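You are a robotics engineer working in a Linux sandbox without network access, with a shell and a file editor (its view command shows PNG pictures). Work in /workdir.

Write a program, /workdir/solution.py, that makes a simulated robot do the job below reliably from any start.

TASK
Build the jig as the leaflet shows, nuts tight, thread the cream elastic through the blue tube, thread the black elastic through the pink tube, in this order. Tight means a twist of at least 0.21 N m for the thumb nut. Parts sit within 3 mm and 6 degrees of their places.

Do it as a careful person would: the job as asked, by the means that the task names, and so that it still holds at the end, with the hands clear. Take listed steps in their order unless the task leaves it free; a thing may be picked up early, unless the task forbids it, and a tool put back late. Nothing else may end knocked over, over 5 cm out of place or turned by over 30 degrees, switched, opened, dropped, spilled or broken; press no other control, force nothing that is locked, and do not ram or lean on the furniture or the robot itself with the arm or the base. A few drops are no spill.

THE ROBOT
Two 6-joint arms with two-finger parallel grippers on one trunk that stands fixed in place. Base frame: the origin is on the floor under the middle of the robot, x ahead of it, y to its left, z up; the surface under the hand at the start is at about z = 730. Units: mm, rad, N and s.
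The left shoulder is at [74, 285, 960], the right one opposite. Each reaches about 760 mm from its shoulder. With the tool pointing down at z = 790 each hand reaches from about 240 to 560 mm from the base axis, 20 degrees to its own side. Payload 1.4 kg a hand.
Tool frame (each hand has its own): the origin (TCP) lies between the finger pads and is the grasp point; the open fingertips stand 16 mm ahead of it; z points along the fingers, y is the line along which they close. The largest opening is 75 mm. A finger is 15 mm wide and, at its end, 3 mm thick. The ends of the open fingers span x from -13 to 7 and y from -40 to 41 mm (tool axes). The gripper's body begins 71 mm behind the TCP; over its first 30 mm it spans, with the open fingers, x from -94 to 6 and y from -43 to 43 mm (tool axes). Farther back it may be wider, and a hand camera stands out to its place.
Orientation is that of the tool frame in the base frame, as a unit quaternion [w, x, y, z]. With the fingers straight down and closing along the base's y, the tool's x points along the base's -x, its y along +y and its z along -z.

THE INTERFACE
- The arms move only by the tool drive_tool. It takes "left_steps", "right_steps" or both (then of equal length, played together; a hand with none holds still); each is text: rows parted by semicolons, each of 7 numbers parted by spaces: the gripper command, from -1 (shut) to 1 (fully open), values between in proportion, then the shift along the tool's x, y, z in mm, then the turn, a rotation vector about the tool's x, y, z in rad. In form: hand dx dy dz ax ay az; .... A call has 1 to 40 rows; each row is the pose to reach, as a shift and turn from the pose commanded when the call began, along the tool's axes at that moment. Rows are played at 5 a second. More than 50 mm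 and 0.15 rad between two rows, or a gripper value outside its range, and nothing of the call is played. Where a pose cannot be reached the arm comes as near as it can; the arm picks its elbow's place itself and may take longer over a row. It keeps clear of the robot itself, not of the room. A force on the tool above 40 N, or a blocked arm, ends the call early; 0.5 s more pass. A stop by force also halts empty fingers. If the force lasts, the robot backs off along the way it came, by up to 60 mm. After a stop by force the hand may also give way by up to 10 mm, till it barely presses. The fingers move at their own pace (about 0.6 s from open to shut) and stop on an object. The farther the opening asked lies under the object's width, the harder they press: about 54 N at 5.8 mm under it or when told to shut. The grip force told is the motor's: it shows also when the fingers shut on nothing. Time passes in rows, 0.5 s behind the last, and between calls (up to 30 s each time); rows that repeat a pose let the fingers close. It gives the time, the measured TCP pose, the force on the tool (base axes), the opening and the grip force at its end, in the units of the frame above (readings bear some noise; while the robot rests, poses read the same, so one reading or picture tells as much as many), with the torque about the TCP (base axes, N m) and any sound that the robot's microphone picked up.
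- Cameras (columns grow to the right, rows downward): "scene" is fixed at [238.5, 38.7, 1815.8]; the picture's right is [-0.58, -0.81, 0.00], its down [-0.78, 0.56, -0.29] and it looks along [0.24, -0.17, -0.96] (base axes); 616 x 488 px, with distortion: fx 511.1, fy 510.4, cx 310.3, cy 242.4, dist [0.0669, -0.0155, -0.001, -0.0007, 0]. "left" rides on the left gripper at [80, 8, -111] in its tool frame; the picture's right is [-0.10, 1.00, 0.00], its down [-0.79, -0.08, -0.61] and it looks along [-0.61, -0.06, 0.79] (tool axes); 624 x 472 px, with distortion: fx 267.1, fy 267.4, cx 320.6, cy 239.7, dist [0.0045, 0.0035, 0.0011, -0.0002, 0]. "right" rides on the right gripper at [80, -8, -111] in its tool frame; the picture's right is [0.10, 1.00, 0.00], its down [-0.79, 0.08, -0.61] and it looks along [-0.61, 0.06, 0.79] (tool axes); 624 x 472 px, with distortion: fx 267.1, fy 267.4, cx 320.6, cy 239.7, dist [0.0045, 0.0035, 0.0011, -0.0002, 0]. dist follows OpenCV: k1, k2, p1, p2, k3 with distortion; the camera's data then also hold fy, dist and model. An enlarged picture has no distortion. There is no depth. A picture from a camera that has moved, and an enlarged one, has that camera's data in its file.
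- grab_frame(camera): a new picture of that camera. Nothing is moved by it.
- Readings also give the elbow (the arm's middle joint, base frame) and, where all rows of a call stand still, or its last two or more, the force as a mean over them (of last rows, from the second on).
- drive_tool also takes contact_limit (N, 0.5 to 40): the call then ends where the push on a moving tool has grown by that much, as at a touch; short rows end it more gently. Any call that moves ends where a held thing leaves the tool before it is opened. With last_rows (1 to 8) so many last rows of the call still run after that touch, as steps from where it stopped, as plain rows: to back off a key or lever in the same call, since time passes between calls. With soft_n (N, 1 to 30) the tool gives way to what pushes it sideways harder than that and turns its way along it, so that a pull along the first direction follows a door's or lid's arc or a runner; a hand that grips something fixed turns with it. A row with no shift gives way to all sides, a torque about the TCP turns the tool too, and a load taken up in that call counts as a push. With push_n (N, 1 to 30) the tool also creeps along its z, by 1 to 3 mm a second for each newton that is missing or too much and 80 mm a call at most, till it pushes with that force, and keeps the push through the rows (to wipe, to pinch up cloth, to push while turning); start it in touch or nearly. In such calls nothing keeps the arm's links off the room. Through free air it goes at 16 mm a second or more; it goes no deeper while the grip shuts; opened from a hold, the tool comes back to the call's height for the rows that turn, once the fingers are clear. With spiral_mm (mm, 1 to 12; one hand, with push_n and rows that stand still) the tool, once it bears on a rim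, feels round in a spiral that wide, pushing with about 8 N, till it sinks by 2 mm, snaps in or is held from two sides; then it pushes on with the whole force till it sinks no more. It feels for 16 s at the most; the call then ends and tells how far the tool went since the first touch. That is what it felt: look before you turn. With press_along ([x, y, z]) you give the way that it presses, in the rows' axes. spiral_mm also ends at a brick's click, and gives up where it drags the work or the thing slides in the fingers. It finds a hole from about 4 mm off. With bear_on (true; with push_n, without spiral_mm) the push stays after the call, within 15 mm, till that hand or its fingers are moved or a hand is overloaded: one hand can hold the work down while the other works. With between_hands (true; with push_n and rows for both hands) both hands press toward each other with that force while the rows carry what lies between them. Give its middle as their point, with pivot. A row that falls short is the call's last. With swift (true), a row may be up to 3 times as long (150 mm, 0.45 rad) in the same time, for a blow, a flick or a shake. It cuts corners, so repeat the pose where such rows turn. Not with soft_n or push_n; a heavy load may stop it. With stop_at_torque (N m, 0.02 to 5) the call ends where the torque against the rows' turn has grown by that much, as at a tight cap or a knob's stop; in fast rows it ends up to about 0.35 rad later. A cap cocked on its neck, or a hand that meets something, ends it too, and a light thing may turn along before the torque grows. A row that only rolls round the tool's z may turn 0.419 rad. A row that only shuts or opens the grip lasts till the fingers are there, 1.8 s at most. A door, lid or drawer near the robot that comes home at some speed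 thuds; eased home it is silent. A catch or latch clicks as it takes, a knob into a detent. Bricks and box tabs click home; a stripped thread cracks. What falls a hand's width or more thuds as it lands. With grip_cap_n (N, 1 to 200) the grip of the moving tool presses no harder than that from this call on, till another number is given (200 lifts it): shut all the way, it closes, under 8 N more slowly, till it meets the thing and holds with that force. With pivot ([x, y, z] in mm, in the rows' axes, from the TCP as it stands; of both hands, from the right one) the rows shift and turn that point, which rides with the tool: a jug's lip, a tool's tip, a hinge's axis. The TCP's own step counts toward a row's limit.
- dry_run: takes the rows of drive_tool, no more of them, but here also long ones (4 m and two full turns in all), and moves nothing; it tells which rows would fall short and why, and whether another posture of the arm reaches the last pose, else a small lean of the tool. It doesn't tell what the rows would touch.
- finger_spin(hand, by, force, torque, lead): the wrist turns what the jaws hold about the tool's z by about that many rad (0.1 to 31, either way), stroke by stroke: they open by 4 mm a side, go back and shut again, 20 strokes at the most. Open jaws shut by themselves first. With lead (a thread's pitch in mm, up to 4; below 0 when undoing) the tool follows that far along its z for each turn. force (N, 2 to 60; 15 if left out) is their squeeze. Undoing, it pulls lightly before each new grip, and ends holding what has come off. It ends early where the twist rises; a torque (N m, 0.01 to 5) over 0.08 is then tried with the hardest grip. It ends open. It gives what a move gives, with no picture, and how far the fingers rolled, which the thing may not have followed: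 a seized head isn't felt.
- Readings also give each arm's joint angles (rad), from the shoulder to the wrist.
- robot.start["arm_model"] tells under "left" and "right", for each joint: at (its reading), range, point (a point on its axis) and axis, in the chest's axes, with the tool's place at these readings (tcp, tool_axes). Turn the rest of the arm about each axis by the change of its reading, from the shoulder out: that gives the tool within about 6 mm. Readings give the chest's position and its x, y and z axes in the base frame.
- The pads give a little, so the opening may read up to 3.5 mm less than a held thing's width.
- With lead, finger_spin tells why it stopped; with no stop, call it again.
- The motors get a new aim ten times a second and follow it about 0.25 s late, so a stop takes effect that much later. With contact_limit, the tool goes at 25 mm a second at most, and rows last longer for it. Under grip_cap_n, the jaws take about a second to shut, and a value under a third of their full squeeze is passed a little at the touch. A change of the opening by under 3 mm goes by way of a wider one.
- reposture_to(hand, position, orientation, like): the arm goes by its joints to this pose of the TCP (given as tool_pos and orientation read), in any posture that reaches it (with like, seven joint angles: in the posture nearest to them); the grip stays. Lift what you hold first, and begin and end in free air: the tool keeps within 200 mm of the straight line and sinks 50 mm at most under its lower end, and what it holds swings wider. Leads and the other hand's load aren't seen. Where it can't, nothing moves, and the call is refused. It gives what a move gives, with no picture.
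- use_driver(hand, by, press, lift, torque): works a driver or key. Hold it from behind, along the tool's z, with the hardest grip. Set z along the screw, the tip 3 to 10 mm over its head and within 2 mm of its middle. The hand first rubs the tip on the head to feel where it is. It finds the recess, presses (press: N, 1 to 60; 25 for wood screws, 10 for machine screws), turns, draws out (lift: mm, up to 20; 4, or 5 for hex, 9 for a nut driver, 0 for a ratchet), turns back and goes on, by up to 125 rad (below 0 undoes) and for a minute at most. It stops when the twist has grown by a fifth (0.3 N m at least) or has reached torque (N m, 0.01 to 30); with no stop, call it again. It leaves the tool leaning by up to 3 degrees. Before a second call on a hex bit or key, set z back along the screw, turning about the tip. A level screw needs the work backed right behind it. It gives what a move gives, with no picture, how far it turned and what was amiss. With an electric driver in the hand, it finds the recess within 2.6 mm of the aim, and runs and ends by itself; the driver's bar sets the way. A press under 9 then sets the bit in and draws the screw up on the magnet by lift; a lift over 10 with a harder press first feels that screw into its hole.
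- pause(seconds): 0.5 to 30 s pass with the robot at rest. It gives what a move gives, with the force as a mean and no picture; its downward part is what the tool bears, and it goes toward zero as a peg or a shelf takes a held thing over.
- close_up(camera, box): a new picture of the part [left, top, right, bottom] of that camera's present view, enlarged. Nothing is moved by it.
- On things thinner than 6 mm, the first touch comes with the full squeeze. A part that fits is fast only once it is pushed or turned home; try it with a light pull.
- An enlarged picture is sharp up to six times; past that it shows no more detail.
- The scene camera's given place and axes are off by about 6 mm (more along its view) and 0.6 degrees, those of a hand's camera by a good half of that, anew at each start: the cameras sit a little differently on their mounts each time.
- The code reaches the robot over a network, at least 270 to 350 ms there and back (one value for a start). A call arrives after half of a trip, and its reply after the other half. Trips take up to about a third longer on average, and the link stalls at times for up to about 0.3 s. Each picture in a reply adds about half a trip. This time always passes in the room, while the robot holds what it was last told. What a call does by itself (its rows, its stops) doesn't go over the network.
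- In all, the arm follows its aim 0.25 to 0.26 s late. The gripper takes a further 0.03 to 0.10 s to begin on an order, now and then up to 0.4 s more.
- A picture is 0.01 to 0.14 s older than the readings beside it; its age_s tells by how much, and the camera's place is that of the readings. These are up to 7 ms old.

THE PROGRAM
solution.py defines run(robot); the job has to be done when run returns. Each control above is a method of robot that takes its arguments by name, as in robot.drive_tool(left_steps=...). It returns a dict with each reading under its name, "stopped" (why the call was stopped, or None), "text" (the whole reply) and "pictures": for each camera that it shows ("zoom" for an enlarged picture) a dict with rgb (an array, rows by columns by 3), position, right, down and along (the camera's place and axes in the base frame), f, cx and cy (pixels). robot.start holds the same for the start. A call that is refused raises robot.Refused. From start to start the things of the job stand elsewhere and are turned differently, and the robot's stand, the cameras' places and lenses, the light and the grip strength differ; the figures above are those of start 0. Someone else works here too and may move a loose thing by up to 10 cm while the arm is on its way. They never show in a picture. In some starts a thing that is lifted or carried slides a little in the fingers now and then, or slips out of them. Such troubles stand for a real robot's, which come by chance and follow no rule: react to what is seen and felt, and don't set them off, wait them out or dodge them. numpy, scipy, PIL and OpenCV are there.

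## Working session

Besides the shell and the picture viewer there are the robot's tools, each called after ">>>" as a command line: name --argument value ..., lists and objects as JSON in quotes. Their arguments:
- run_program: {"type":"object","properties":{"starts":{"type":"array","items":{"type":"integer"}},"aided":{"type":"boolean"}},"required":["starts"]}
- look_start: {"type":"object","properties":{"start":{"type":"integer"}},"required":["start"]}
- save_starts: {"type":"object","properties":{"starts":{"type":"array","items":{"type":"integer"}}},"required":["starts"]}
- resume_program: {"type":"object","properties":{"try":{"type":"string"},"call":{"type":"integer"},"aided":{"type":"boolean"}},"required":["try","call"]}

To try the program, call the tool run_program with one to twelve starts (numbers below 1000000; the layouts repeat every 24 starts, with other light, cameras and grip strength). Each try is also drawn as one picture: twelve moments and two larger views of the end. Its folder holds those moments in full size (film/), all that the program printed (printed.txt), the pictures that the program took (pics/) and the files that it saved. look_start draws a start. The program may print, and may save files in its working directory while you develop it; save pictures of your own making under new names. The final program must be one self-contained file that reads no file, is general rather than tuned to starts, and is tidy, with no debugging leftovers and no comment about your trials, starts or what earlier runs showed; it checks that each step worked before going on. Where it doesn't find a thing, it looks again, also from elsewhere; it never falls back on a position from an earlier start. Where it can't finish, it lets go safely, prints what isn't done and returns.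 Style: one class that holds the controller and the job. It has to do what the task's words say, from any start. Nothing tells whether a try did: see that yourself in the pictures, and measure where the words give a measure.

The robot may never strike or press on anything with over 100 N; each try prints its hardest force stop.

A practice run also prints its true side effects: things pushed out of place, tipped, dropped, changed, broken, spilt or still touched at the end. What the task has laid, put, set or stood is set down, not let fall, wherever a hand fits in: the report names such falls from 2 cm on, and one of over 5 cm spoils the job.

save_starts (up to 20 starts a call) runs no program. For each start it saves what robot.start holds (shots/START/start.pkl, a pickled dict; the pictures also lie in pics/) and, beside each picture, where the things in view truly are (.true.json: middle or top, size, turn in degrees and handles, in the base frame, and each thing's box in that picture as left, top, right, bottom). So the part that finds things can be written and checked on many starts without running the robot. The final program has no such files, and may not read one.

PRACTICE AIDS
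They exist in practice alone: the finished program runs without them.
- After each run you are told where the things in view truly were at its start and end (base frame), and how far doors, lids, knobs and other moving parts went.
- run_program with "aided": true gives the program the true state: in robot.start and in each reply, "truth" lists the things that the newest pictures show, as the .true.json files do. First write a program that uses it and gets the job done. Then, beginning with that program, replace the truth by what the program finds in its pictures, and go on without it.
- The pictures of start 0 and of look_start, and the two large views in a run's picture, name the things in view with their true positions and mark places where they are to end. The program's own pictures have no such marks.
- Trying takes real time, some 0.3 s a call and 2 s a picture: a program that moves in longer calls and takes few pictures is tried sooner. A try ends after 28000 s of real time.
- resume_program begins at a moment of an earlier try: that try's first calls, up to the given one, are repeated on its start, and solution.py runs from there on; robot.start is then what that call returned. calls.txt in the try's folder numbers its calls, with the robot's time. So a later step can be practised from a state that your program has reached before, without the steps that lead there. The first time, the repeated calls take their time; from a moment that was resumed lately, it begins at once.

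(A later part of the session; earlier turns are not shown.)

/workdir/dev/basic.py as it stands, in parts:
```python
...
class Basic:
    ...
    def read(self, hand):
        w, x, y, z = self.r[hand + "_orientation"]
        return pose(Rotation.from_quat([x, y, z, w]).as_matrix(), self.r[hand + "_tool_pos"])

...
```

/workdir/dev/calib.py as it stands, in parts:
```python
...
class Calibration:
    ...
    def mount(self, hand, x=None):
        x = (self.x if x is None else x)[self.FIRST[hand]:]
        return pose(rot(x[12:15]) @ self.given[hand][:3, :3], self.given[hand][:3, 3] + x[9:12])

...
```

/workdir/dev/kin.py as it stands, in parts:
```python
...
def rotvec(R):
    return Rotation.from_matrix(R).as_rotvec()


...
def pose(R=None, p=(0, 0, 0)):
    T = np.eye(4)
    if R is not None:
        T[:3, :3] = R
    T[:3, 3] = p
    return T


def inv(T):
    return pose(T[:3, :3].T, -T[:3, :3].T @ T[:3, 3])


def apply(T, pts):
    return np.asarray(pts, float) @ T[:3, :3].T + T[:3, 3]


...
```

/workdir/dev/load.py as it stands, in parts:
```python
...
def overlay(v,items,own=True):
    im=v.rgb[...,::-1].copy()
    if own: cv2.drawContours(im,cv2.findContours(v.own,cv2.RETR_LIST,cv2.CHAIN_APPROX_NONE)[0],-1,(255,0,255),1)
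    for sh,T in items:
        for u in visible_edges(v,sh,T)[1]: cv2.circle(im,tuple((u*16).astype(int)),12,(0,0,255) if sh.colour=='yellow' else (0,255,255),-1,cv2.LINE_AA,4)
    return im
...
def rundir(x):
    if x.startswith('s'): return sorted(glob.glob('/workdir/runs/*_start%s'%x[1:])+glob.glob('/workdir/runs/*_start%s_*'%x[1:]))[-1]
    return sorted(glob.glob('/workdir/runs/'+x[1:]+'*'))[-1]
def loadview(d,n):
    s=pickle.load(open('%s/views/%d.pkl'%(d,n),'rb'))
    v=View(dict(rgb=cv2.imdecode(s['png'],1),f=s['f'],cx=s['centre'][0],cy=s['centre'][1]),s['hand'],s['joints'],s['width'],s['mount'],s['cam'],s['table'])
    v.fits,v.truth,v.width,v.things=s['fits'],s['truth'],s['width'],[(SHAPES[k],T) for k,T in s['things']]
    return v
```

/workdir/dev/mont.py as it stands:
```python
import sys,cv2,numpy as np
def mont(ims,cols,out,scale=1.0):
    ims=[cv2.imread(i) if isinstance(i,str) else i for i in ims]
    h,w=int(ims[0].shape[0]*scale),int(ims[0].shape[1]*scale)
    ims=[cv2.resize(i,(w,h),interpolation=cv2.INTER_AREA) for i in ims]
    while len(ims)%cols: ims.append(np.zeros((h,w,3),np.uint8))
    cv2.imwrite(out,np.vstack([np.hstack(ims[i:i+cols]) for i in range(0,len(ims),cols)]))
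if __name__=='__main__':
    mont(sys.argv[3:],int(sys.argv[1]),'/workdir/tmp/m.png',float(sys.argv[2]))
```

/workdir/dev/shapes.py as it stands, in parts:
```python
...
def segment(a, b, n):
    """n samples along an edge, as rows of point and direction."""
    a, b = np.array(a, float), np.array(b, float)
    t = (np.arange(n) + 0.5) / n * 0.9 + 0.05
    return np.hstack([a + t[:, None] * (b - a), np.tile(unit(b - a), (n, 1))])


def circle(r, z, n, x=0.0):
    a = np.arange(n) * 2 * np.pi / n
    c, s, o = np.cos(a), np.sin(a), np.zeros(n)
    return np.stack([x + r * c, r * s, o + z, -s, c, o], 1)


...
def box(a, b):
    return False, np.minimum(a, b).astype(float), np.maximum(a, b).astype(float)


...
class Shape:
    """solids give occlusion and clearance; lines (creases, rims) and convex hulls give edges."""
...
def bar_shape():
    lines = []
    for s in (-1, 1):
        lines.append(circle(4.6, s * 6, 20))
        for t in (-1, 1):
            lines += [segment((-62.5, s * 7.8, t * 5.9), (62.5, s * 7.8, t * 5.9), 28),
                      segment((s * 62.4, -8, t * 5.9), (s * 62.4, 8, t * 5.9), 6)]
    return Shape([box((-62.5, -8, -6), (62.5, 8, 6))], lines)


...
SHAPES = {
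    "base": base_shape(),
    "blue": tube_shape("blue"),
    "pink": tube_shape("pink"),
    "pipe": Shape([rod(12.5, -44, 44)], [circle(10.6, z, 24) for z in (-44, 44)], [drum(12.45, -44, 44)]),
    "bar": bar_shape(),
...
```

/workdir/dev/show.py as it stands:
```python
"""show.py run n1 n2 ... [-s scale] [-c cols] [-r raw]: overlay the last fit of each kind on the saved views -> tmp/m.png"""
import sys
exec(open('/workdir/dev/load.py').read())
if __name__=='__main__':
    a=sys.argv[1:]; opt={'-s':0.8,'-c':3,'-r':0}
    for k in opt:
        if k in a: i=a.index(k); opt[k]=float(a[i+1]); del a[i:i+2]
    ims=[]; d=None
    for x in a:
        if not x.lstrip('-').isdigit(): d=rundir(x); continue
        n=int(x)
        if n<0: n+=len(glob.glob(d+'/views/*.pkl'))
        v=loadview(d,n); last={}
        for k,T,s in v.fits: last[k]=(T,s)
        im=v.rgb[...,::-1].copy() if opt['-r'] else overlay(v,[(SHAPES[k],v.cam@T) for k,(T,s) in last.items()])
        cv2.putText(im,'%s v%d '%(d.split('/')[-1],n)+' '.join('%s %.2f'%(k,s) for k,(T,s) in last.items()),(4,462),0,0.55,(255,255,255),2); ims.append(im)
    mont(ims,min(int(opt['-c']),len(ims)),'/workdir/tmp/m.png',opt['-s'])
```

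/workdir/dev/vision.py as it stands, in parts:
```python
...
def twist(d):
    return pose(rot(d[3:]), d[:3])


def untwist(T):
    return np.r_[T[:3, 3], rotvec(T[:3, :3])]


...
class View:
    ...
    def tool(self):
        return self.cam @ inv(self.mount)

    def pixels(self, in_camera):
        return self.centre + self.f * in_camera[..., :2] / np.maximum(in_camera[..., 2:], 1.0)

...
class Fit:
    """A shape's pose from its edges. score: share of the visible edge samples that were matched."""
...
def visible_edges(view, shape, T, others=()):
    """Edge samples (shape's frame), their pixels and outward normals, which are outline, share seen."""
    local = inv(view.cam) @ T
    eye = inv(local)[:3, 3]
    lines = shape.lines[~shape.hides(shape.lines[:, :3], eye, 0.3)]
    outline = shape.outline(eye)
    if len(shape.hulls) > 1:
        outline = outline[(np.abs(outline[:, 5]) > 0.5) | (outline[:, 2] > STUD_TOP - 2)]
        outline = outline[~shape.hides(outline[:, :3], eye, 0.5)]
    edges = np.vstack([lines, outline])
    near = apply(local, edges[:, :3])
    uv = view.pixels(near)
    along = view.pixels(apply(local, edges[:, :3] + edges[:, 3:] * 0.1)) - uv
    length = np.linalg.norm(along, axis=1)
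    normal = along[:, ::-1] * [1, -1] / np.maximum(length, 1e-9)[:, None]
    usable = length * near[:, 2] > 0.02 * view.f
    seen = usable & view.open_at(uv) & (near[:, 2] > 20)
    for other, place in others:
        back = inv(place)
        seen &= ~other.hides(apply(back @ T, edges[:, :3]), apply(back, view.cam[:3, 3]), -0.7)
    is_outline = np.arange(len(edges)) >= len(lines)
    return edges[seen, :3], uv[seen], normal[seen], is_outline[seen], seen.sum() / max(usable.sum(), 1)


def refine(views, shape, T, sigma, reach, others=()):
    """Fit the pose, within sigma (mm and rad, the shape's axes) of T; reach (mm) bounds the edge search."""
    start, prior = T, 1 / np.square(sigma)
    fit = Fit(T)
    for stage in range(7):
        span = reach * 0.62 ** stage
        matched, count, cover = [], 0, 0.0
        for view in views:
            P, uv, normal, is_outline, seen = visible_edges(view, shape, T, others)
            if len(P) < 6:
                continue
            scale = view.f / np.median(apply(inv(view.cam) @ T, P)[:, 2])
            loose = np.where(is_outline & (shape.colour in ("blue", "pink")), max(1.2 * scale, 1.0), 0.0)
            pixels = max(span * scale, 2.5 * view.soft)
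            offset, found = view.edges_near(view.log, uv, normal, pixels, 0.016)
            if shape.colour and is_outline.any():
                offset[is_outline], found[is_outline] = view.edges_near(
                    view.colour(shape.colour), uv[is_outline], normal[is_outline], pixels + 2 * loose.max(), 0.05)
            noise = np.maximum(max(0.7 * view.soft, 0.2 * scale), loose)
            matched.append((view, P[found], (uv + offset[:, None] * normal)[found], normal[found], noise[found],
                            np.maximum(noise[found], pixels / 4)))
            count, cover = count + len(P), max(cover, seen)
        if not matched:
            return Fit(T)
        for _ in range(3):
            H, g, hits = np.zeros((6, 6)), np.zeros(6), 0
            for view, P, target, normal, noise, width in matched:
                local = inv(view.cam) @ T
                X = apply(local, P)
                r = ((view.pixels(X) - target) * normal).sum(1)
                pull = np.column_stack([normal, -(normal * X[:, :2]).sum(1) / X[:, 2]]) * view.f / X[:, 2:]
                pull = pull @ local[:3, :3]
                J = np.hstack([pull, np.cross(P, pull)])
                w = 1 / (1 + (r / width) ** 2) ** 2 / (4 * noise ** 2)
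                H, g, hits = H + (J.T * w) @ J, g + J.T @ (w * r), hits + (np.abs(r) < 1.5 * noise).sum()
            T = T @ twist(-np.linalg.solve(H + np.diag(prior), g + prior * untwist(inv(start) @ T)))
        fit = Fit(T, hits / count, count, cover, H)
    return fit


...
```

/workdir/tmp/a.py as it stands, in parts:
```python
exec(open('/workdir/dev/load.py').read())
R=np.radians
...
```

>>> resume_program --try "012_start9" --call 55

```text
start 9: the program ran to its end; ended at 528 s after 198 calls; force stops 0; side effects: none; picture: runs/014_start9/film.png
truly, at the start (base frame, mm): jig base middle [541.0, -177.0, 782.0], turned 92.0 degrees; bunched blue tube middle [586.0, -386.0, 754.0], turned 31.0 degrees; guide pipe middle [621.0, -288.0, 774.0], turned 103.0 degrees; clamp bar middle [389.0, -423.0, 736.0], turned -167.0 degrees; bunched pink tube middle [365.0, -208.0, 754.0], turned -152.0 degrees; guide pipe middle [436.0, -277.0, 774.0], turned -64.0 degrees; clamp bar middle [619.0, -501.0, 736.0], turned 108.0 degrees; thumb nut middle [534.0, -304.0, 738.0], turned -19.0 degrees; thumb nut middle [390.0, -144.0, 738.0], turned 98.0 degrees; cream elastic middle [432.0, 257.0, 732.0]; blue tube top [586.0, -386.0, 754.0], turned 31.0 degrees; black elastic middle [533.0, 224.0, 732.0]; pink tube top [365.0, -208.0, 754.0], turned -152.0 degrees; bodkin middle [434.0, 119.0, 743.0], turned -80.0 degrees; bodkin middle [565.0, 88.0, 732.0], turned -68.0 degrees
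truly, at the end (base frame, mm): jig base middle [433.0, -138.0, 782.0], turned 95.0 degrees; bunched blue tube middle [478.0, -133.0, 788.0], turned -175.0 degrees; guide pipe middle [388.0, -141.0, 788.0], turned 5.0 degrees; clamp bar middle [437.0, -104.0, 836.0], turned -81.0 degrees; bunched pink tube middle [388.0, -142.0, 787.0], turned 5.0 degrees; guide pipe middle [478.0, -133.0, 788.0], turned 5.0 degrees; clamp bar middle [435.0, -173.0, 806.0], turned 95.0 degrees; thumb nut middle [534.0, -304.0, 738.0], turned -19.0 degrees; thumb nut middle [461.0, -364.0, 738.0], turned 28.0 degrees; cream elastic middle [432.0, 257.0, 732.0]; blue tube top [478.0, -133.0, 788.0], turned -175.0 degrees; black elastic middle [533.0, 224.0, 732.0]; pink tube top [388.0, -142.0, 787.0], turned 5.0 degrees; bodkin middle [434.0, 119.0, 743.0], turned -80.0 degrees; bodkin middle [565.0, 88.0, 732.0], turned -68.0 degrees; leaflet middle [787.0, -108.0, 863.0], turned -100.0 degrees
```

```bash
cd /workdir; sed -n '/slide_pipe -45/,/CHECKPOINT slide/p' runs/014_start9/log.txt | grep -v -E "see_held|gauge|look right|sight" | cut -c1-230; sed -n '/fit_bar 34/,$p' runs/014_start9/log.txt | grep -E "seen|settled|down|stuck|seated|CHECK|TEXT|look right" | cut -c1-150
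```

```text
 260.0 #49  slide_pipe -45.00
 260.0 #49   make_room list6 45
 260.0 #49   take pipe
 260.0 #49    pick right pipe@465,-439 True
 260.0 #49     viewpoint right [ 464.9 -439.1  775. ] 210 1.57 0.85
 264.7 #50      travel right [468.9 -432.9 876.5|z 0.02 -0.42 -0.91] off [-0.2 -3.7 -0.2] 0.3deg F [-3.   1.2 -0.7] w 55.30 -> None cpu 0.1
 268.5 #52     travel right [466.7 -433.4 855.9|z -0.00 -0.91 -0.42] off [ 1.3  3.9 -0.9] 0.7deg F [-0.7  0.4  1. ] w 55.30 -> None cpu 0.1
 268.5 #53     close_on right pipe@467,-439 [466.6 -431.2 814.9|z -0.00 -0.91 -0.42]
 271.9 #54      settle right [466.6 -431.2 814.9|z -0.00 -0.91 -0.42] off [ 0.3 -1.2 -0.3] 0.4deg F [-0.9 -0.3  1.1] w 55.30 -> 1.22
 273.6 #55      fingers right 0 -> 23.20
 275.4 #56      line right [466.6 -431.2 844.9|z -0.00 -0.91 -0.42] off [0.1 1.7 0.6] 0.4deg F [ 0.   0.  -0.5] w 23.20 -> True
 275.4 #56     close_on -> True
 275.4 #56    pick -> True
 275.4 #56   take -> pipe@467,-439
 275.4 #56   hover right [-78.0 -45.0 73.0|z 1.00 0.00 -0.00]
 283.9 #57    travel right [489.3 -251.6 815.3|z -0.04 0.42 -0.90] off [-1.3 -3.2 -4.8] 1.4deg F [0.3 0.3 0.3] w 23.20 -> None cpu 1.7
 283.9 #58     base_in v11 0.05 -> [ 0.1 -0.5 -1.2  0.  -0.9 -0.2] fit(0.71 n175 c0.41 [434.6 -137.4 728.5|z 0.00 -0.02 1.00]) cpu 0.1
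 286.3 #59    line right [489.3 -253.1 808.2|z -0.04 0.42 -0.91] off [-0.4 -1.1 -1.5] 0.6deg F [-0.1  0.7  0.5] w 23.20 -> True
 287.9 #60    settle right [489.3 -253.1 808.2|z -0.04 0.42 -0.91] off [ 0.3 -0.7 -0.7] 0.1deg F [ 0.1 -0.5  1.5] w 23.20 -> 0.84
 287.9 #60   hover -> [434.2 -137.6 728.8|z 0.00 -0.01 1.00]
 287.9 #60   hover front [-34.8  -0.3  14.2] axis [57.  -0.  -0.1] F [-0.5 -0.1  1.5]
 289.8 #61   go (-33, 0) True front [-31.2   0.1   4.4] axis [57.  -0.1  0.3] F [-1.3  1.2  2.6]
 292.9 #63   settle right [489.2 -250.9 793.2|z -0.04 0.42 -0.91] off [-0.7  0.8 -1.2] 0.8deg F [ 1.2 -2.   3.7] w 23.20 -> 1.12
 292.9 #63   settled front [-31.2   0.4  -0.6] axis [57.  -0.1  0.4] F [-2.  -1.   3.7]
 292.9 #64    base_in v12 0.05 -> [ 0.3 -0.1 -0.5  0.1 -0.1  0. ] fit(0.95 n147 c0.36 [433.8 -137.3 729.4|z 0.00 -0.00 1.00]) cpu 0.1
 292.9 #64   seen front [-33.1   0.1  -0.8] axis [57.  -0.4  2.1] F [-2.1 -1.   3.7]
 297.1 #65   go (-14, 0) True front [-12.8   0.2   0.7] axis [57.  -0.2  0.8] F [-1.1 -2.8 -1. ]
 297.1 #66    base_in v13 0.05 -> [ 0.6 -0.2  0.8 -0.2  0.1  0. ] fit(0.91 n167 c0.39 [433.8 -136.9 730.9|z -0.00 0.00 1.00]) cpu 0.1
 297.1 #66   seen front [-13.4  -0.2  -0.2] axis [57.  -0.1  1.5] F [-1.  -2.8 -1. ]
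 301.1 #67   go (30, 6, 0.04) True front [27.9 -0.1  2.4] axis [57.  -0.   1.8] F [-1.7 -2.1 -1.6]
 301.1 #68    base_in v14 0.05 -> [ 1.  -0.7  1.3 -0.1 -0.2  0. ] fit(0.79 n192 c0.52 [434.3 -136.4 731.5|z -0.00 -0.00 1.00]) cpu 0.1
 301.1 #68   seen front [27.8  0.4  1.2] axis [57.  -0.2  1.2] F [-1.7 -2.1 -1.6]
 303.7 #69   go (30, 0) True front [27.8  0.6  0. ] axis [57.  -0.2  0.3] F [-1.   0.3 -0.4]
 303.7 #69   let_go right 35.20 [ 0.7 -8.  45. ]
 305.2 #70    fingers right 35.20 -> 35.70
 306.5 #71    line right [483.7 -196.4 842.6|z -0.04 0.40 -0.92] off [ 4.9 -0.4  3.3] 1.3deg F [ 0.3  0.8 -1.4] w 35.70 -> True
 308.0 #72   fingers right 0 -> 0.10
 310.2 #73   line right [486.0 -212.5 831.2|z 0.00 0.00 -1.00] off [-4.3  1.8 -2.6] 1.3deg F [ 0.1 -0.6 -2.2] w 0.10 -> True
 312.0 #74   line right [485.9 -210.4 785.2|z 0.00 0.00 -1.00] off [-3.6 -0.3 -1.7] 0.6deg F [ 0.4 -0.5  1.1] w 0.10 -> True
 312.0 #75   base_in v15 0.05 -> [ 0.8 -0.3 -0.3 -0.  -0.1  0.2] fit(0.86 n101 c0.28 [434.1 -136.6 729.7|z 0.00 -0.00 1.00]) cpu 0.1
 315.0 #76   line right [483.4 -181.5 785.2|z 0.00 0.00 -1.00] off [ 2.1 -1.2  3.6] 0.4deg F [-3.6 -0.6  0.6] w 0.10 -> True
 316.6 #77   inspect pipe@479,-134 [0.0 -45.0 58.0|z 1.00 0.00 -0.00]
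 316.6 #77    viewpoint right [ 460.6 -135.1  788. ] 220 None 1.25
 318.8 #78     travel right [471.7 -148.3 897.0|z 0.08 -0.16 -0.98] off [-2.7  4.  -1.1] 0.8deg F [-0.2  0.1 -1.4] w 0.10 -> None cpu 0.1
 318.8 #79    base_in v16 0.05 -> [-0.2 -0.7  0.8 -0.1  0.   0. ] fit(0.89 n227 c0.51 [434.6 -137.7 730.8|z -0.00 0.00 1.00]) cpu 0.2
 318.8 #79    seen_at v16 [434.6 -137.6 730.8|z -0.00 0.00 1.00] pipe@479,-134 [0.0 -45.0 58.0|z 1.00 0.00 -0.00]
 318.8 #79    seen_at -> [1.1 -45.5 57.1|z 1.00 0.00 -0.01]
 318.8 #79   inspect -> [1.1 -45.5 57.1|z 1.00 0.00 -0.01]
 318.8 #79   seen [-0.9  0.5  1.1  0.2 -0.3  0. ]
 318.8 #79  CHECKPOINT slide_pipe 134
 387.5 #115      look right v25 zoom 1.8 cpu 0.0
 405.4 #123     look right v26 zoom 1.3 cpu 0.0
 414.1 #129    look right v27 zoom 1.3 cpu 0.0
 414.1 #129   seen [-1.9  1.3  4. ] [ 0.3 -0.1 -0.1] F [ 1.2 -0.9 -1.1]
 416.4 #130   settled [-0.8 -0.   4.3] [-0.1 -0.4  0. ] F [ 0.5 -2.8  0.2]
 418.5 #131   down [-0.7 -0.2  2.6] [-0.3 -0.3 -0.1] F [-0.1 -2.9  9.4]
 418.5 #132    look right v28 zoom 1.3 cpu 0.0
 418.5 #132   stuck [-1.  -0.6  4.4] [ 0.  -0.4 -0. ] F [-0.1 -2.9  9.4]
 420.9 #134    look right v29 zoom 1.3 cpu 0.0
 420.9 #134   seen [-1.4  0.2  6.9] [ 0.4 -0.4 -0.1] F [-1.4  2.3 -0.5]
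 426.1 #137   settled [ 0.8 -0.6  4.2] [ 0.1  0.4 -0.1] F [-1.6  2.  -0. ]
 428.2 #138   down [-0.6 -1.3  3.6] [-0.3 -0.   0. ] F [ 1.  -2.5  9.7]
 428.2 #139    look right v30 zoom 1.3 cpu 0.0
 428.2 #139   stuck [0.9 0.3 4.7] [-0.2 -0.1  0.2] F [ 1.  -2.5  9.7]
 430.6 #141    look right v31 zoom 1.3 cpu 0.0
 430.6 #141   seen [0.3 1.  6.4] [ 0.2 -0.1  0.3] F [-0.9  2.4 -1.4]
 434.4 #143   settled [ 0.5 -0.3  5.6] [ 0. -0.  0.] F [-0.5  1.1 -0.6]
 436.5 #144   down [-1.5 -1.7  3.2] [-0.2 -0.1 -0.2] F [ 1.1 -3.   9.8]
 436.5 #145    look right v32 zoom 1.3 cpu 0.0
 436.5 #145   stuck [ 0.9 -0.1  4.1] [ 0.  -0.3  0.1] F [ 1.1 -3.   9.8]
 438.8 #147    look right v33 zoom 1.3 cpu 0.0
 438.8 #147   seen [ 1.2 -0.4  4. ] [-0.1 -0.4 -0. ] F [-0.2 -0.1 -1.3]
 444.0 #150   settled [0.5 0.1 4.6] [-0.1 -0.1 -0. ] F [-0.   0.8 -1.4]
 446.1 #151   down [-1.5 -2.8  2.7] [-0.6 -0.1 -0.1] F [ 1.5 -2.7  9.4]
 446.1 #152    look right v34 zoom 1.3 cpu 0.0
 446.1 #152   stuck [ 0.2 -1.3  4.5] [-0.8 -0.1  0.1] F [ 1.5 -2.7  9.4]
 450.7 #154   seated [0.1 0.8 2.9] [-0.6 -0.7 -0.1] F [-0.5 -1.9 19.5]
 456.6 #158    look right v35 zoom 2.6 cpu 0.0
 456.6 #158    seen_at v35 [435.6 -138.5 730.5|z -0.00 -0.00 1.00] bar@431,-104 [34.5 0.0 76.5|z 0.00 0.00 -1.00]
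 456.6 #158    seen_at -> [32.4 -3.2 76.1|z -0.03 -0.08 -1.00]
 456.6 #158   seen [-3.2 -2.1  0.4  1.6 -4.7  0.1]
 456.6 #158  CHECKPOINT fit_bar 213
 461.5 #160       look right v36 zoom 2.4 cpu 0.0
 465.0 #162       look right v37 zoom 2.1 cpu 0.0
 471.4 #165     put_down right
 483.3 #171      look right v38 zoom 1.9 cpu 0.0
 494.7 #176     look right v39 zoom 1.3 cpu 0.0
 497.2 #177       TEXT drive_tool right hand out of reach, approached as far as the arm can: row 3 (row 3: joint 4 at its end (1 is at the shoulder); 
 498.6 #178       TEXT drive_tool right hand out of reach, approached as far as the arm can: row 1 (row 1: joint 4 at its end (1 is at the shoulder); 
 499.7 #179       TEXT drive_tool right hand out of reach, approached as far as the arm can: row 1 (row 1: joint 4 at its end (1 is at the shoulder); 
 500.8 #180       TEXT drive_tool right hand out of reach, approached as far as the arm can: row 1 (row 1: joint 4 at its end (1 is at the shoulder); 
 501.9 #181       TEXT drive_tool right hand out of reach, approached as far as the arm can: row 1 (row 1: joint 4 at its end (1 is at the shoulder); 
 501.9 #182    look right v40 zoom 1.2 cpu 0.0
 501.9 #182   seen [-1.2 -0.4  3.5] [14.3 -0.  -0.1] F [ 0.   2.6 -0.7]
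 509.4 #186   settled [-0.1 -0.9  3.3] [-0.4  0.2  0.2] F [ 0.3  0.1 -0.5]
 511.5 #187   down [-1.1 -0.2 -1. ] [ 0.2 -0.6 -0.4] F [ 0.3 -2.5  6.6]
 511.5 #188    look right v41 zoom 1.3 cpu 0.0
 511.5 #188   stuck [-2.   1.3  0.2] [-0.3 -0.9 -0.3] F [ 0.3 -2.5  6.6]
 513.8 #190    look right v42 zoom 1.3 cpu 0.0
 513.8 #190   seen [-3.1  4.3  3.1] [ 1.  -0.6 -0.2] F [ 0.5  1.2 -1.7]
 517.6 #192   settled [-0.3  0.8  3.9] [ 0.  -0.2  0.2] F [-0.6  1.9 -2.1]
 519.8 #193   down [ 0.1  0.7 -9.3] [ 0.  -0.2  0. ] F [-0.  -0.2  0.7]
 522.1 #194   seated [  0.4   0.3 -35.9] [ 0.  -0.2  0. ] F [-0.3  0.8  2.8]
 526.8 #198    look right v43 zoom 2.6 cpu 0.0
 526.8 #198    seen_at v43 [434.7 -138.2 730.1|z -0.00 0.00 1.00] bar@437,-173 [-34.5 0.0 76.5|z 0.00 0.00 -1.00]
 526.8 #198    seen_at -> [-34.3 3.1 81.1|z 0.01 0.03 -1.00]
 526.8 #198   seen [ 3.1  0.2 -4.6 -0.8  1.4 -0.1]
 526.8 #198  CHECKPOINT fit_bar 253
```

```bash
cd /workdir; python3 dev/show.py s9 26 27 28 35 40 41 -c 3 -s 0.85; sed -n '/fit_bar 34/,/seen \[/p' runs/014_start9/log.txt | cut -c1-200
```

```text
 383.1 #113  fit_bar 34.50
 383.1 #113   take bar
 383.1 #113    pick right bar@389,-423 True
 387.5 #114     travel right [388.6 -422.8 803.5|z 0.00 0.00 -1.00] off [-3.1 -4.   0.3] 1.0deg F [-0.3  0.   1.5] w 42.30 -> None cpu 0.1
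 387.5 #114     sight right bar@389,-423 False
 387.5 #115      look right v25 zoom 1.8 cpu 0.0
 387.5 #115     sight -> True
 387.5 #115     close_on right bar@389,-423 [389.2 -423.0 748.8|z 0.00 0.00 -1.00]
 395.3 #119      settle right [389.2 -423.0 748.8|z 0.00 0.00 -1.00] off [0.6 0.3 0.8] 0.5deg F [ 1.4 -1.  -1.4] w 42.30 -> 1.04
 397.0 #120      fingers right 0 -> 14.90
 398.5 #121      line right [389.2 -423.0 778.8|z 0.00 0.00 -1.00] off [-1.1 -1.7  0.4] 0.2deg F [ 0.7  0.7 -1.7] w 14.90 -> True
 398.5 #121     close_on -> True
 398.5 #121    pick -> True
 398.5 #121   take -> bar@389,-423
 398.5 #121   hover right [34.5 0.0 115.0|z 0.00 0.00 -1.00] 0.60
 405.4 #122    travel right [430.2 -103.8 864.2|z 0.01 0.00 -1.00] off [-1.7  4.6 -0.8] 0.9deg F [ 0.2 -0.9  0.2] w 14.90 -> None cpu 1.1
 405.4 #122    gauge right [34.5 0.0 115.0|z 0.00 0.00 -1.00]
 405.4 #123     look right v26 zoom 1.3 cpu 0.0
 405.4 #123     see_held v26
 405.4 #123     base_in v26 0.05 -> [-0.9 -0.5  0.1  0.  -0.4 -0.2] fit(0.81 n201 c0.48 [434.1 -139.3 730.0|z 0.00 -0.01 1.00]) cpu 0.2
 405.4 #123    gauge -> [434.3 -139.2 730.1|z 0.00 -0.01 1.00]
 407.9 #124    line right [432.0 -105.6 855.3|z 0.01 0.01 -1.00] off [ 2.6 -1.7  1.9] 0.7deg F [ 1.6  1.4 -0.6] w 14.90 -> True
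 414.1 #128    settle right [432.0 -105.6 855.3|z 0.01 0.01 -1.00] off [-0.9 -0.2 -1.5] 0.1deg F [ 0.8  1.3 -1.1] w 14.90 -> 1.03
 414.1 #128   hover -> [434.3 -139.2 730.1|z 0.00 -0.01 1.00]
 414.1 #128   gauge right [34.5 0.0 110.0|z 0.00 0.00 -1.00]
 414.1 #129    look right v27 zoom 1.3 cpu 0.0
 414.1 #129    see_held v27
 414.1 #129    base_in v27 0.05 -> [ 0.6 -0.4  0.3  0.2 -0.3  0. ] fit(0.82 n191 c0.46 [434.2 -137.6 730.3|z 0.00 -0.00 1.00]) cpu 0.1
 414.1 #129   gauge -> [434.3 -137.7 730.3|z 0.00 -0.00 1.00]
 414.1 #129   seen [-1.9  1.3  4. ] [ 0.3 -0.1 -0.1] F [ 1.2 -0.9 -1.1]
```

View /workdir/tmp/m.png

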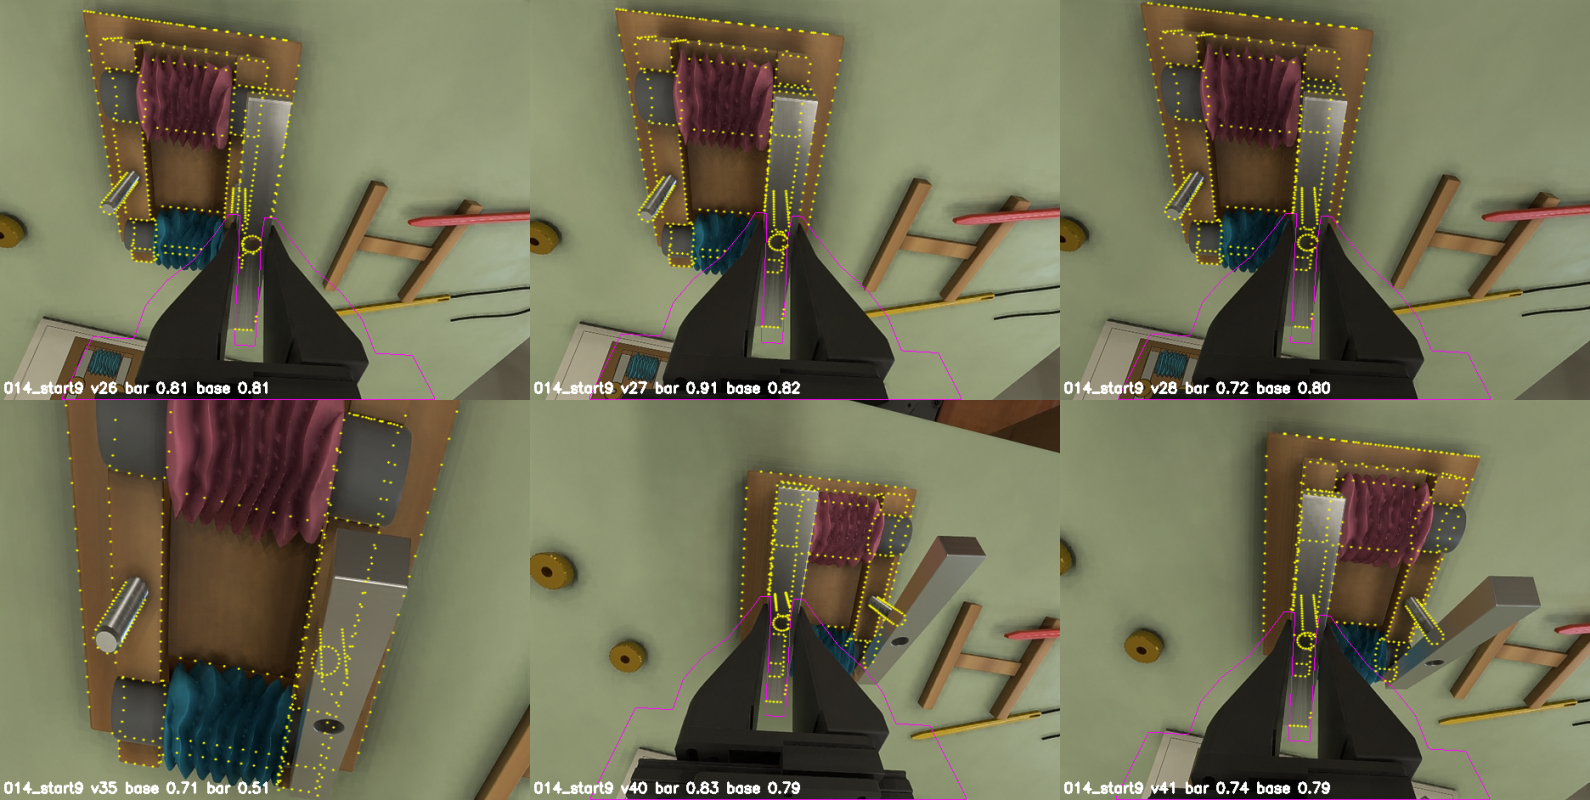

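```bash
cd /workdir; cat > dev/crop.py <<'E'
"""crop.py run n x0 y0 x1 y1 [n x0 ...]: raw crops of saved views, enlarged -> tmp/m.png"""
import sys
exec(open('/workdir/dev/load.py').read())
d=rundir(sys.argv[1]); a=list(map(int,sys.argv[2:])); ims=[]
for i in range(0,len(a),5):
    n,x0,y0,x1,y1=a[i:i+5]; im=loadview(d,n).rgb[y0:y1,x0:x1,::-1]
    k=min(480/im.shape[1],480/im.shape[0]); im=cv2.resize(im,None,fx=k,fy=k,interpolation=cv2.INTER_CUBIC)
    o=np.zeros((480,480,3),np.uint8); o[:im.shape[0],:im.shape[1]]=im[:480,:480]; cv2.putText(o,'v%d'%n,(4,470),0,0.6,(255,255,255),2); ims.append(o)
mont(ims,min(3,len(ims)),'/workdir/tmp/m.png',1.0)
E
python3 dev/crop.py s9 25 100 0 572 472 27 170 90 470 400 41 170 90 470 400; python3 - <<'E'
import json,glob
for f in glob.glob('/workdir/shots/9/*true.json')+glob.glob('/workdir/shots/9/*/*true.json'):
    for t in json.load(open(f)) if isinstance(json.load(open(f)),list) else json.load(open(f)).get('things',[]):
        if 'bar' in t['name']: print(f,t)
E
```

```text
/workdir/shots/9/pics/000_scene.true.json {'name': 'clamp bar', 'centre': [389.0, -423.0, 736.0], 'size': [16.0, 125.0, 12.0], 'yaw': -167.0, 'tilt': 0, 'foot_top_z': [730.0, 742.0]}
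/workdir/shots/9/pics/000_scene.true.json {'name': 'clamp bar', 'centre': [619.0, -501.0, 736.0], 'size': [16.0, 125.0, 12.0], 'yaw': 108.0, 'tilt': 0, 'foot_top_z': [730.0, 742.0], 'box': [315, 161, 362, 171]}
/workdir/shots/9/pics/000_right.true.json {'name': 'clamp bar', 'centre': [389.0, -423.0, 736.0], 'size': [16.0, 125.0, 12.0], 'yaw': -167.0, 'tilt': 0, 'foot_top_z': [730.0, 742.0], 'box': [383, 202, 474, 227]}
/workdir/shots/9/pics/000_right.true.json {'name': 'clamp bar', 'centre': [619.0, -501.0, 736.0], 'size': [16.0, 125.0, 12.0], 'yaw': 108.0, 'tilt': 0, 'foot_top_z': [730.0, 742.0], 'box': [344, 287, 365, 331]}
/workdir/shots/9/pics/000_left.true.json {'name': 'clamp bar', 'centre': [389.0, -423.0, 736.0], 'size': [16.0, 125.0, 12.0], 'yaw': -167.0, 'tilt': 0, 'foot_top_z': [730.0, 742.0], 'box': [25, 223, 92, 257]}
/workdir/shots/9/pics/000_left.true.json {'name': 'clamp bar', 'centre': [619.0, -501.0, 736.0], 'size': [16.0, 125.0, 12.0], 'yaw': 108.0, 'tilt': 0, 'foot_top_z': [730.0, 742.0], 'box': [82, 303, 142, 336]}
```

View /workdir/tmp/m.png

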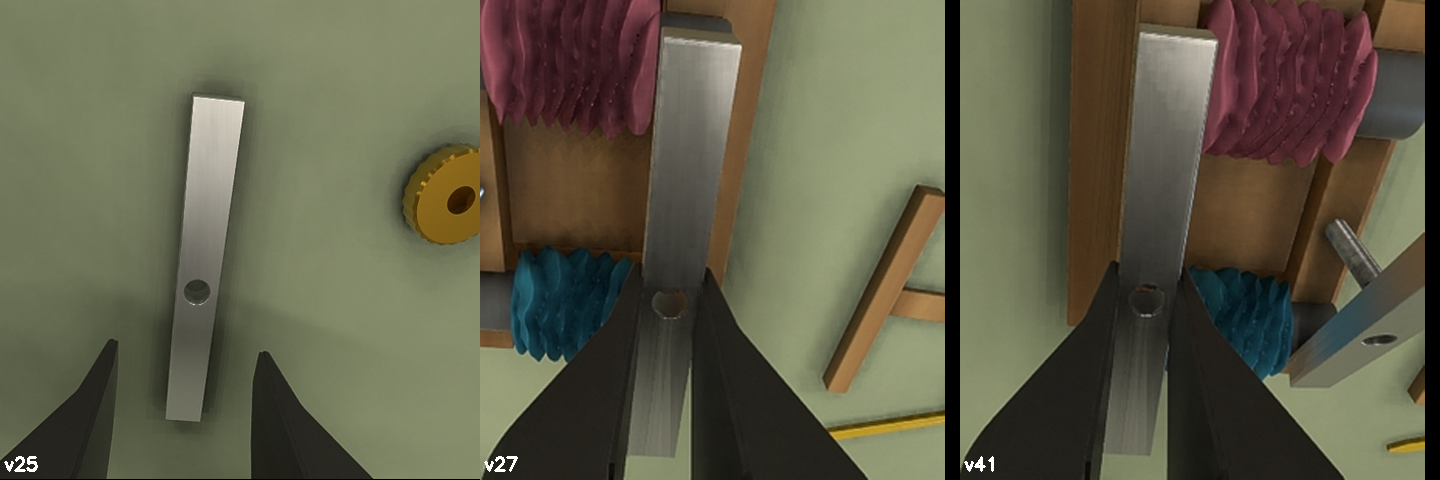

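```bash
cd /workdir; cat > tmp/a.py <<'E'
exec(open('/workdir/dev/load.py').read())
d=rundir('s9')
for n in [25,26,27,28,29,30,31,32,33,34,38,39,40,41,42]:
    v=loadview(d,n)
    fs=[(T,s) for k,T,s in v.fits if k=='bar']
    T=v.mount@fs[-1][0]
    if n in (25,38): print(n,'world',(v.cam@fs[-1][0])[:3,3]); continue
    print(n,len(fs),T[:3,3],rotvec(T[:3,:3])*57.3,'%.2f'%fs[-1][1], 'hole in cam', v.pixels(apply(fs[-1][0],[0,0,-6])))
E
python3 tmp/a.py; sed -n '/fit_bar -34/,/seen \[/p' runs/014_start9/log.txt | cut -c1-200 | grep -E "close_on|settle|travel|line|fingers"
```

```text
25 world [ 389.23 -423.03  736.4 ]
26 1 [ 0.6  -0.09  9.86] [ 0.23  0.86 -0.28] 0.81 hole in cam [295.95 287.01]
27 1 [ 0.9  -0.15  9.31] [ 0.18  1.25 -0.29] 0.91 hole in cam [292.12 284.96]
28 1 [ 1.12 -0.28  8.72] [ 0.08  1.64 -0.27] 0.72 hole in cam [291.25 285.38]
29 1 [ 1.15 -0.24  8.61] [-0.    1.73 -0.35] 0.78 hole in cam [291.39 285.47]
30 1 [ 1.08 -0.18  8.7 ] [-0.14  1.7  -0.36] 0.85 hole in cam [291.37 285.38]
31 1 [ 1.09 -0.22  8.69] [-0.23  1.72 -0.32] 0.82 hole in cam [291.31 285.4 ]
32 1 [ 1.13 -0.16  8.51] [-0.35  1.83 -0.38] 0.85 hole in cam [291.34 285.5 ]
33 1 [ 1.09 -0.18  8.58] [-0.44  1.79 -0.35] 0.85 hole in cam [291.29 285.48]
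34 1 [ 1.09 -0.09  8.6 ] [-0.45  1.79 -0.43] 0.77 hole in cam [290.11 285.44]
38 world [ 435.45 -497.82  737.09]
39 5 [-1.97  0.11 10.51] [  0.14 -19.1    0.01] 0.82 hole in cam [294.82 285.15]
40 6 [-0.79  0.19 12.07] [0.17 0.03 0.04] 0.83 hole in cam [296.22 262.46]
41 1 [-0.84  0.37 12.27] [ 0.19 -0.33 -0.07] 0.74 hole in cam [290.09 283.11]
42 2 [-1.1  -0.12 12.43] [ 0.18 -0.28 -0.02] 0.76 hole in cam [291.35 284.98]
 461.5 #159       travel right [586.1 -479.9 829.4|z 0.55 0.03 -0.83] off [-4.4 -4.8  3.5] 0.8deg F [-0.1 -0.7  0.8] w 42.00 -> None cpu 0.1
 465.0 #161      travel right [612.3 -505.9 789.3|z 0.61 0.20 -0.77] off [ 2.8 -2.5  3.9] 0.8deg F [-3.   2.   0.6] w 42.00 -> None cpu 0.1
 465.0 #162      close_on right bar@618,-505 [612.2 -507.4 748.7|z 0.61 0.20 -0.77]
 468.1 #163       settle right [612.2 -507.4 748.7|z 0.61 0.20 -0.77] off [-0.3  0.5  0.7] 0.3deg F [-0.7  0.5  0.6] w 42.00 -> 0.90
 469.6 #164       fingers right 0 -> 14.80
 471.4 #165       line right [612.2 -507.4 778.7|z 0.61 0.20 -0.77] off [ -5.1   3.4 -14. ] 1.7deg F [-0.3  0.8 -1.4] w 14.80 -> True
 471.4 #165      close_on -> True
 474.8 #166      travel right [429.3 -496.9 779.4|z 0.56 -0.30 -0.77] off [-2.2  1.8 -7.6] 0.9deg F [1.  0.7 0. ] w 14.80 -> None cpu 0.2
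 478.6 #168       fingers right 38.80 -> 39.10
 480.3 #169       line right [429.9 -495.3 808.2|z 0.57 -0.30 -0.77] off [ 6.3 -2.1  7.3] 1.6deg F [ 0.4  0.  -1.5] w 39.10 -> True
 483.3 #170     travel right [435.8 -498.3 803.5|z 0.00 0.00 -1.00] off [-0.2 -0.1  4.6] 0.5deg F [-1.8  1.6  1.3] w 41.80 -> None cpu 0.1
 483.3 #171     close_on right bar@435,-498 [435.5 -497.8 748.3|z -0.00 -0.00 -1.00]
 486.4 #172      settle right [435.5 -497.8 748.3|z -0.00 -0.00 -1.00] off [-0.8 -0.6  1.2] 0.1deg F [-1.3 -0.1  0.8] w 41.80 -> 1.58
 487.9 #173      fingers right 0 -> 15.00
 489.6 #174      line right [435.5 -497.8 778.3|z -0.00 -0.00 -1.00] off [-0.5 -0.2 -3.8] 0.4deg F [-0.5 -0.3 -1.9] w 15.00 -> True
 489.6 #174     close_on -> True
 494.7 #175    travel right [436.9 -173.0 863.4|z -0.00 0.00 -1.00] off [-1.7  2.7 -5.2] 0.7deg F [0.4 0.3 0.4] w 15.00 -> None cpu 0.7
 497.2 #177    line right [439.7 -174.8 855.7|z -0.33 -0.02 -0.94] off [ 2.1 -1.1  0.7] 5.7deg F [-4.4 -0.2 -1.2] w 15.00 -> False
 501.9 #181    settle right [439.7 -174.8 855.7|z -0.33 -0.02 -0.94] off [-0.8 -0.9  0.7] 4.8deg F [-2.6 -0.2 -0.7] w 15.00 -> 0.85
```

```bash
cd /workdir; python3 - <<'E'
p='/workdir/dev/shapes.py'; s=open(p).read()
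s=s.replace('''            lines += [segment((-62.5, s * 7.8, t * 5.9), (62.5, s * 7.8, t * 5.9), 28),
                      segment((s * 62.4, -8, t * 5.9), (s * 62.4, 8, t * 5.9), 6)]
    return Shape([box((-62.5, -8, -6), (62.5, 8, 6))], lines)''','''            lines += [segment((-62.5, s * 7.8, t * 5.8), (62.5, s * 7.8, t * 5.8), 28),
                      segment((s * 62.3, -8, t * 5.8), (s * 62.3, 8, t * 5.8), 6)]
    signs = np.array([(x, y, z) for x in (-1, 1) for y in (-1, 1) for z in (-1, 1)])
    hull = np.vstack([signs * ([62.1, 7.6, 5.6] + 0.4 * e) for e in np.eye(3)])
    return Shape([box((-62.5, -8, -6), (62.5, 8, 6))], lines, [hull])''')
s=s.replace("lines.append(circle(4.6, s * 6, 20))","lines.append(circle(4.6, s * 6, 32))")
open(p,'w').write(s)
p='/workdir/dev/vision.py'; s=open(p).read()
s=s.replace('''    usable = length * near[:, 2] > 0.02 * view.f
''','''    is_outline = np.arange(len(edges)) >= len(lines)
    usable = length * near[:, 2] > 0.02 * view.f
    if len(shape.hulls) == 1 and len(lines):
        inside = (uv[is_outline] * normal[is_outline]).sum(1) - uv[~is_outline] @ normal[is_outline].T
        usable[~is_outline] &= inside.min(1) * near[~is_outline, 2] > 0.6 * view.f
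''')
s=s.replace('''    is_outline = np.arange(len(edges)) >= len(lines)
    return edges''','''    return edges''')
s=s.replace('''    start, prior = T, 1 / np.square(sigma)
''','''    start, prior, swell = T, 1 / np.square([*sigma, 0.3]), 0.0
''')
s=s.replace('''            matched.append((view, P[found], (uv + offset[:, None] * normal)[found], normal[found], noise[found],
                            np.maximum(noise[found], pixels / 4)))''','''            matched.append((view, P[found], (uv + offset[:, None] * normal)[found], normal[found], noise[found],
                            np.maximum(noise[found], pixels / 4), scale * is_outline[found]))''')
s=s.replace('''            H, g, hits = np.zeros((6, 6)), np.zeros(6), 0
            for view, P, target, normal, noise, width in matched:''','''            H, g, hits = np.diag(prior), prior * [*untwist(inv(start) @ T), swell], 0
            for view, P, target, normal, noise, width, outward in matched:''')
s=s.replace("r = ((view.pixels(X) - target) * normal).sum(1)\n","r = ((view.pixels(X) - target) * normal).sum(1) + swell * outward\n")
s=s.replace("J = np.hstack([pull, np.cross(P, pull)])","J = np.column_stack([pull, np.cross(P, pull), outward])")
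s=s.replace('''            T = T @ twist(-np.linalg.solve(H + np.diag(prior), g + prior * untwist(inv(start) @ T)))
        fit = Fit(T, hits / count, count, cover, H)''','''            step = -np.linalg.solve(H, g)
            T, swell = T @ twist(step[:6]), swell + step[6]
        fit = Fit(T, hits / count, count, cover, (H - np.diag(prior) - np.outer(H[6], H[6]) / H[6, 6])[:6, :6])''')
open(p,'w').write(s)
E
cat > tmp/a.py <<'E'
exec(open('/workdir/dev/load.py').read())
d=rundir('r014'); ims=[]
for n in [26,27,28,29,30,31,32,33,34,39,40,41,42]:
    v=loadview(d,n)
    g=pose(None,[-0.6,0,13.2 if n<35 else 12.5])
    out=[]
    for sp in ([2,.5,2,.008,.05,.008],[2,.5,.05,.008,1e-3,.008]):
        f=refine([v],SHAPES['bar'],v.tool@g,sp,3); T=inv(v.tool)@f.T
        out+=[T[:3,3],rotvec(T[:3,:3])*57.3,'%.2f'%f.score]
    print(n,*out)
    if n in (27,41):
        v.rgb=v.rgb; im=overlay(v,[(SHAPES['bar'],f.T)],False)[90:400,200:400]; ims.append(cv2.resize(im,None,fx=2.5,fy=2.5,interpolation=cv2.INTER_CUBIC))
mont(ims,2,'/workdir/tmp/m.png',1)
E
python3 tmp/a.py
```

```text
26 [ 0.07 -0.05 10.43] [-0.01  0.41 -0.2 ] 0.80 [-1.7   0.15 13.2 ] [-0.05 -0.   -0.12] 0.84
27 [-1.64  0.18 13.38] [-0.02 -0.36 -0.07] 0.87 [-1.56  0.18 13.2 ] [-0.03 -0.   -0.12] 0.88
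28 [-1.46  0.05 12.49] [-0.04  0.2  -0.11] 0.86 [-1.6   0.11 13.2 ] [-0.05 -0.   -0.1 ] 0.77
29 [-1.47  0.06 12.52] [-0.02  0.19 -0.12] 0.85 [-1.6   0.11 13.2 ] [-0.04 -0.   -0.1 ] 0.81
30 [-1.49  0.14 12.46] [-0.03  0.23 -0.18] 0.86 [-1.65  0.2  13.2 ] [-0.03 -0.   -0.15] 0.77
31 [-1.5   0.11 12.55] [-0.01  0.21 -0.15] 0.84 [-1.64  0.15 13.2 ] [-0.02 -0.   -0.13] 0.78
32 [-1.49  0.17 12.39] [-0.02  0.3  -0.19] 0.85 [-1.66  0.22 13.2 ] [-0.04 -0.   -0.16] 0.77
33 [-1.5   0.16 12.41] [-0.01  0.32 -0.19] 0.83 [-1.67  0.21 13.2 ] [-0.04 -0.   -0.15] 0.78
34 [-1.57  0.15 12.58] [-0.03  0.23 -0.14] 0.86 [-1.71  0.22 13.2 ] [-0.03 -0.   -0.14] 0.82
39 [-0.97  0.15 12.57] [ 0.02 -0.07  0.09] 0.81 [-0.95  0.14 12.5 ] [ 0.01 -0.    0.08] 0.82
40 [-0.85  0.22 12.41] [ 0.   -0.31  0.16] 0.80 [-0.82  0.23 12.5 ] [-0.03 -0.    0.12] 0.84
41 [-1.02  0.43 12.62] [-0.07 -0.49 -0.02] 0.82 [-0.94  0.44 12.5 ] [-0.06 -0.   -0.09] 0.78
42 [-1.1   0.28 12.63] [ 0.01 -0.38  0.03] 0.89 [-1.01  0.29 12.5 ] [-0.   -0.   -0.03] 0.87
```

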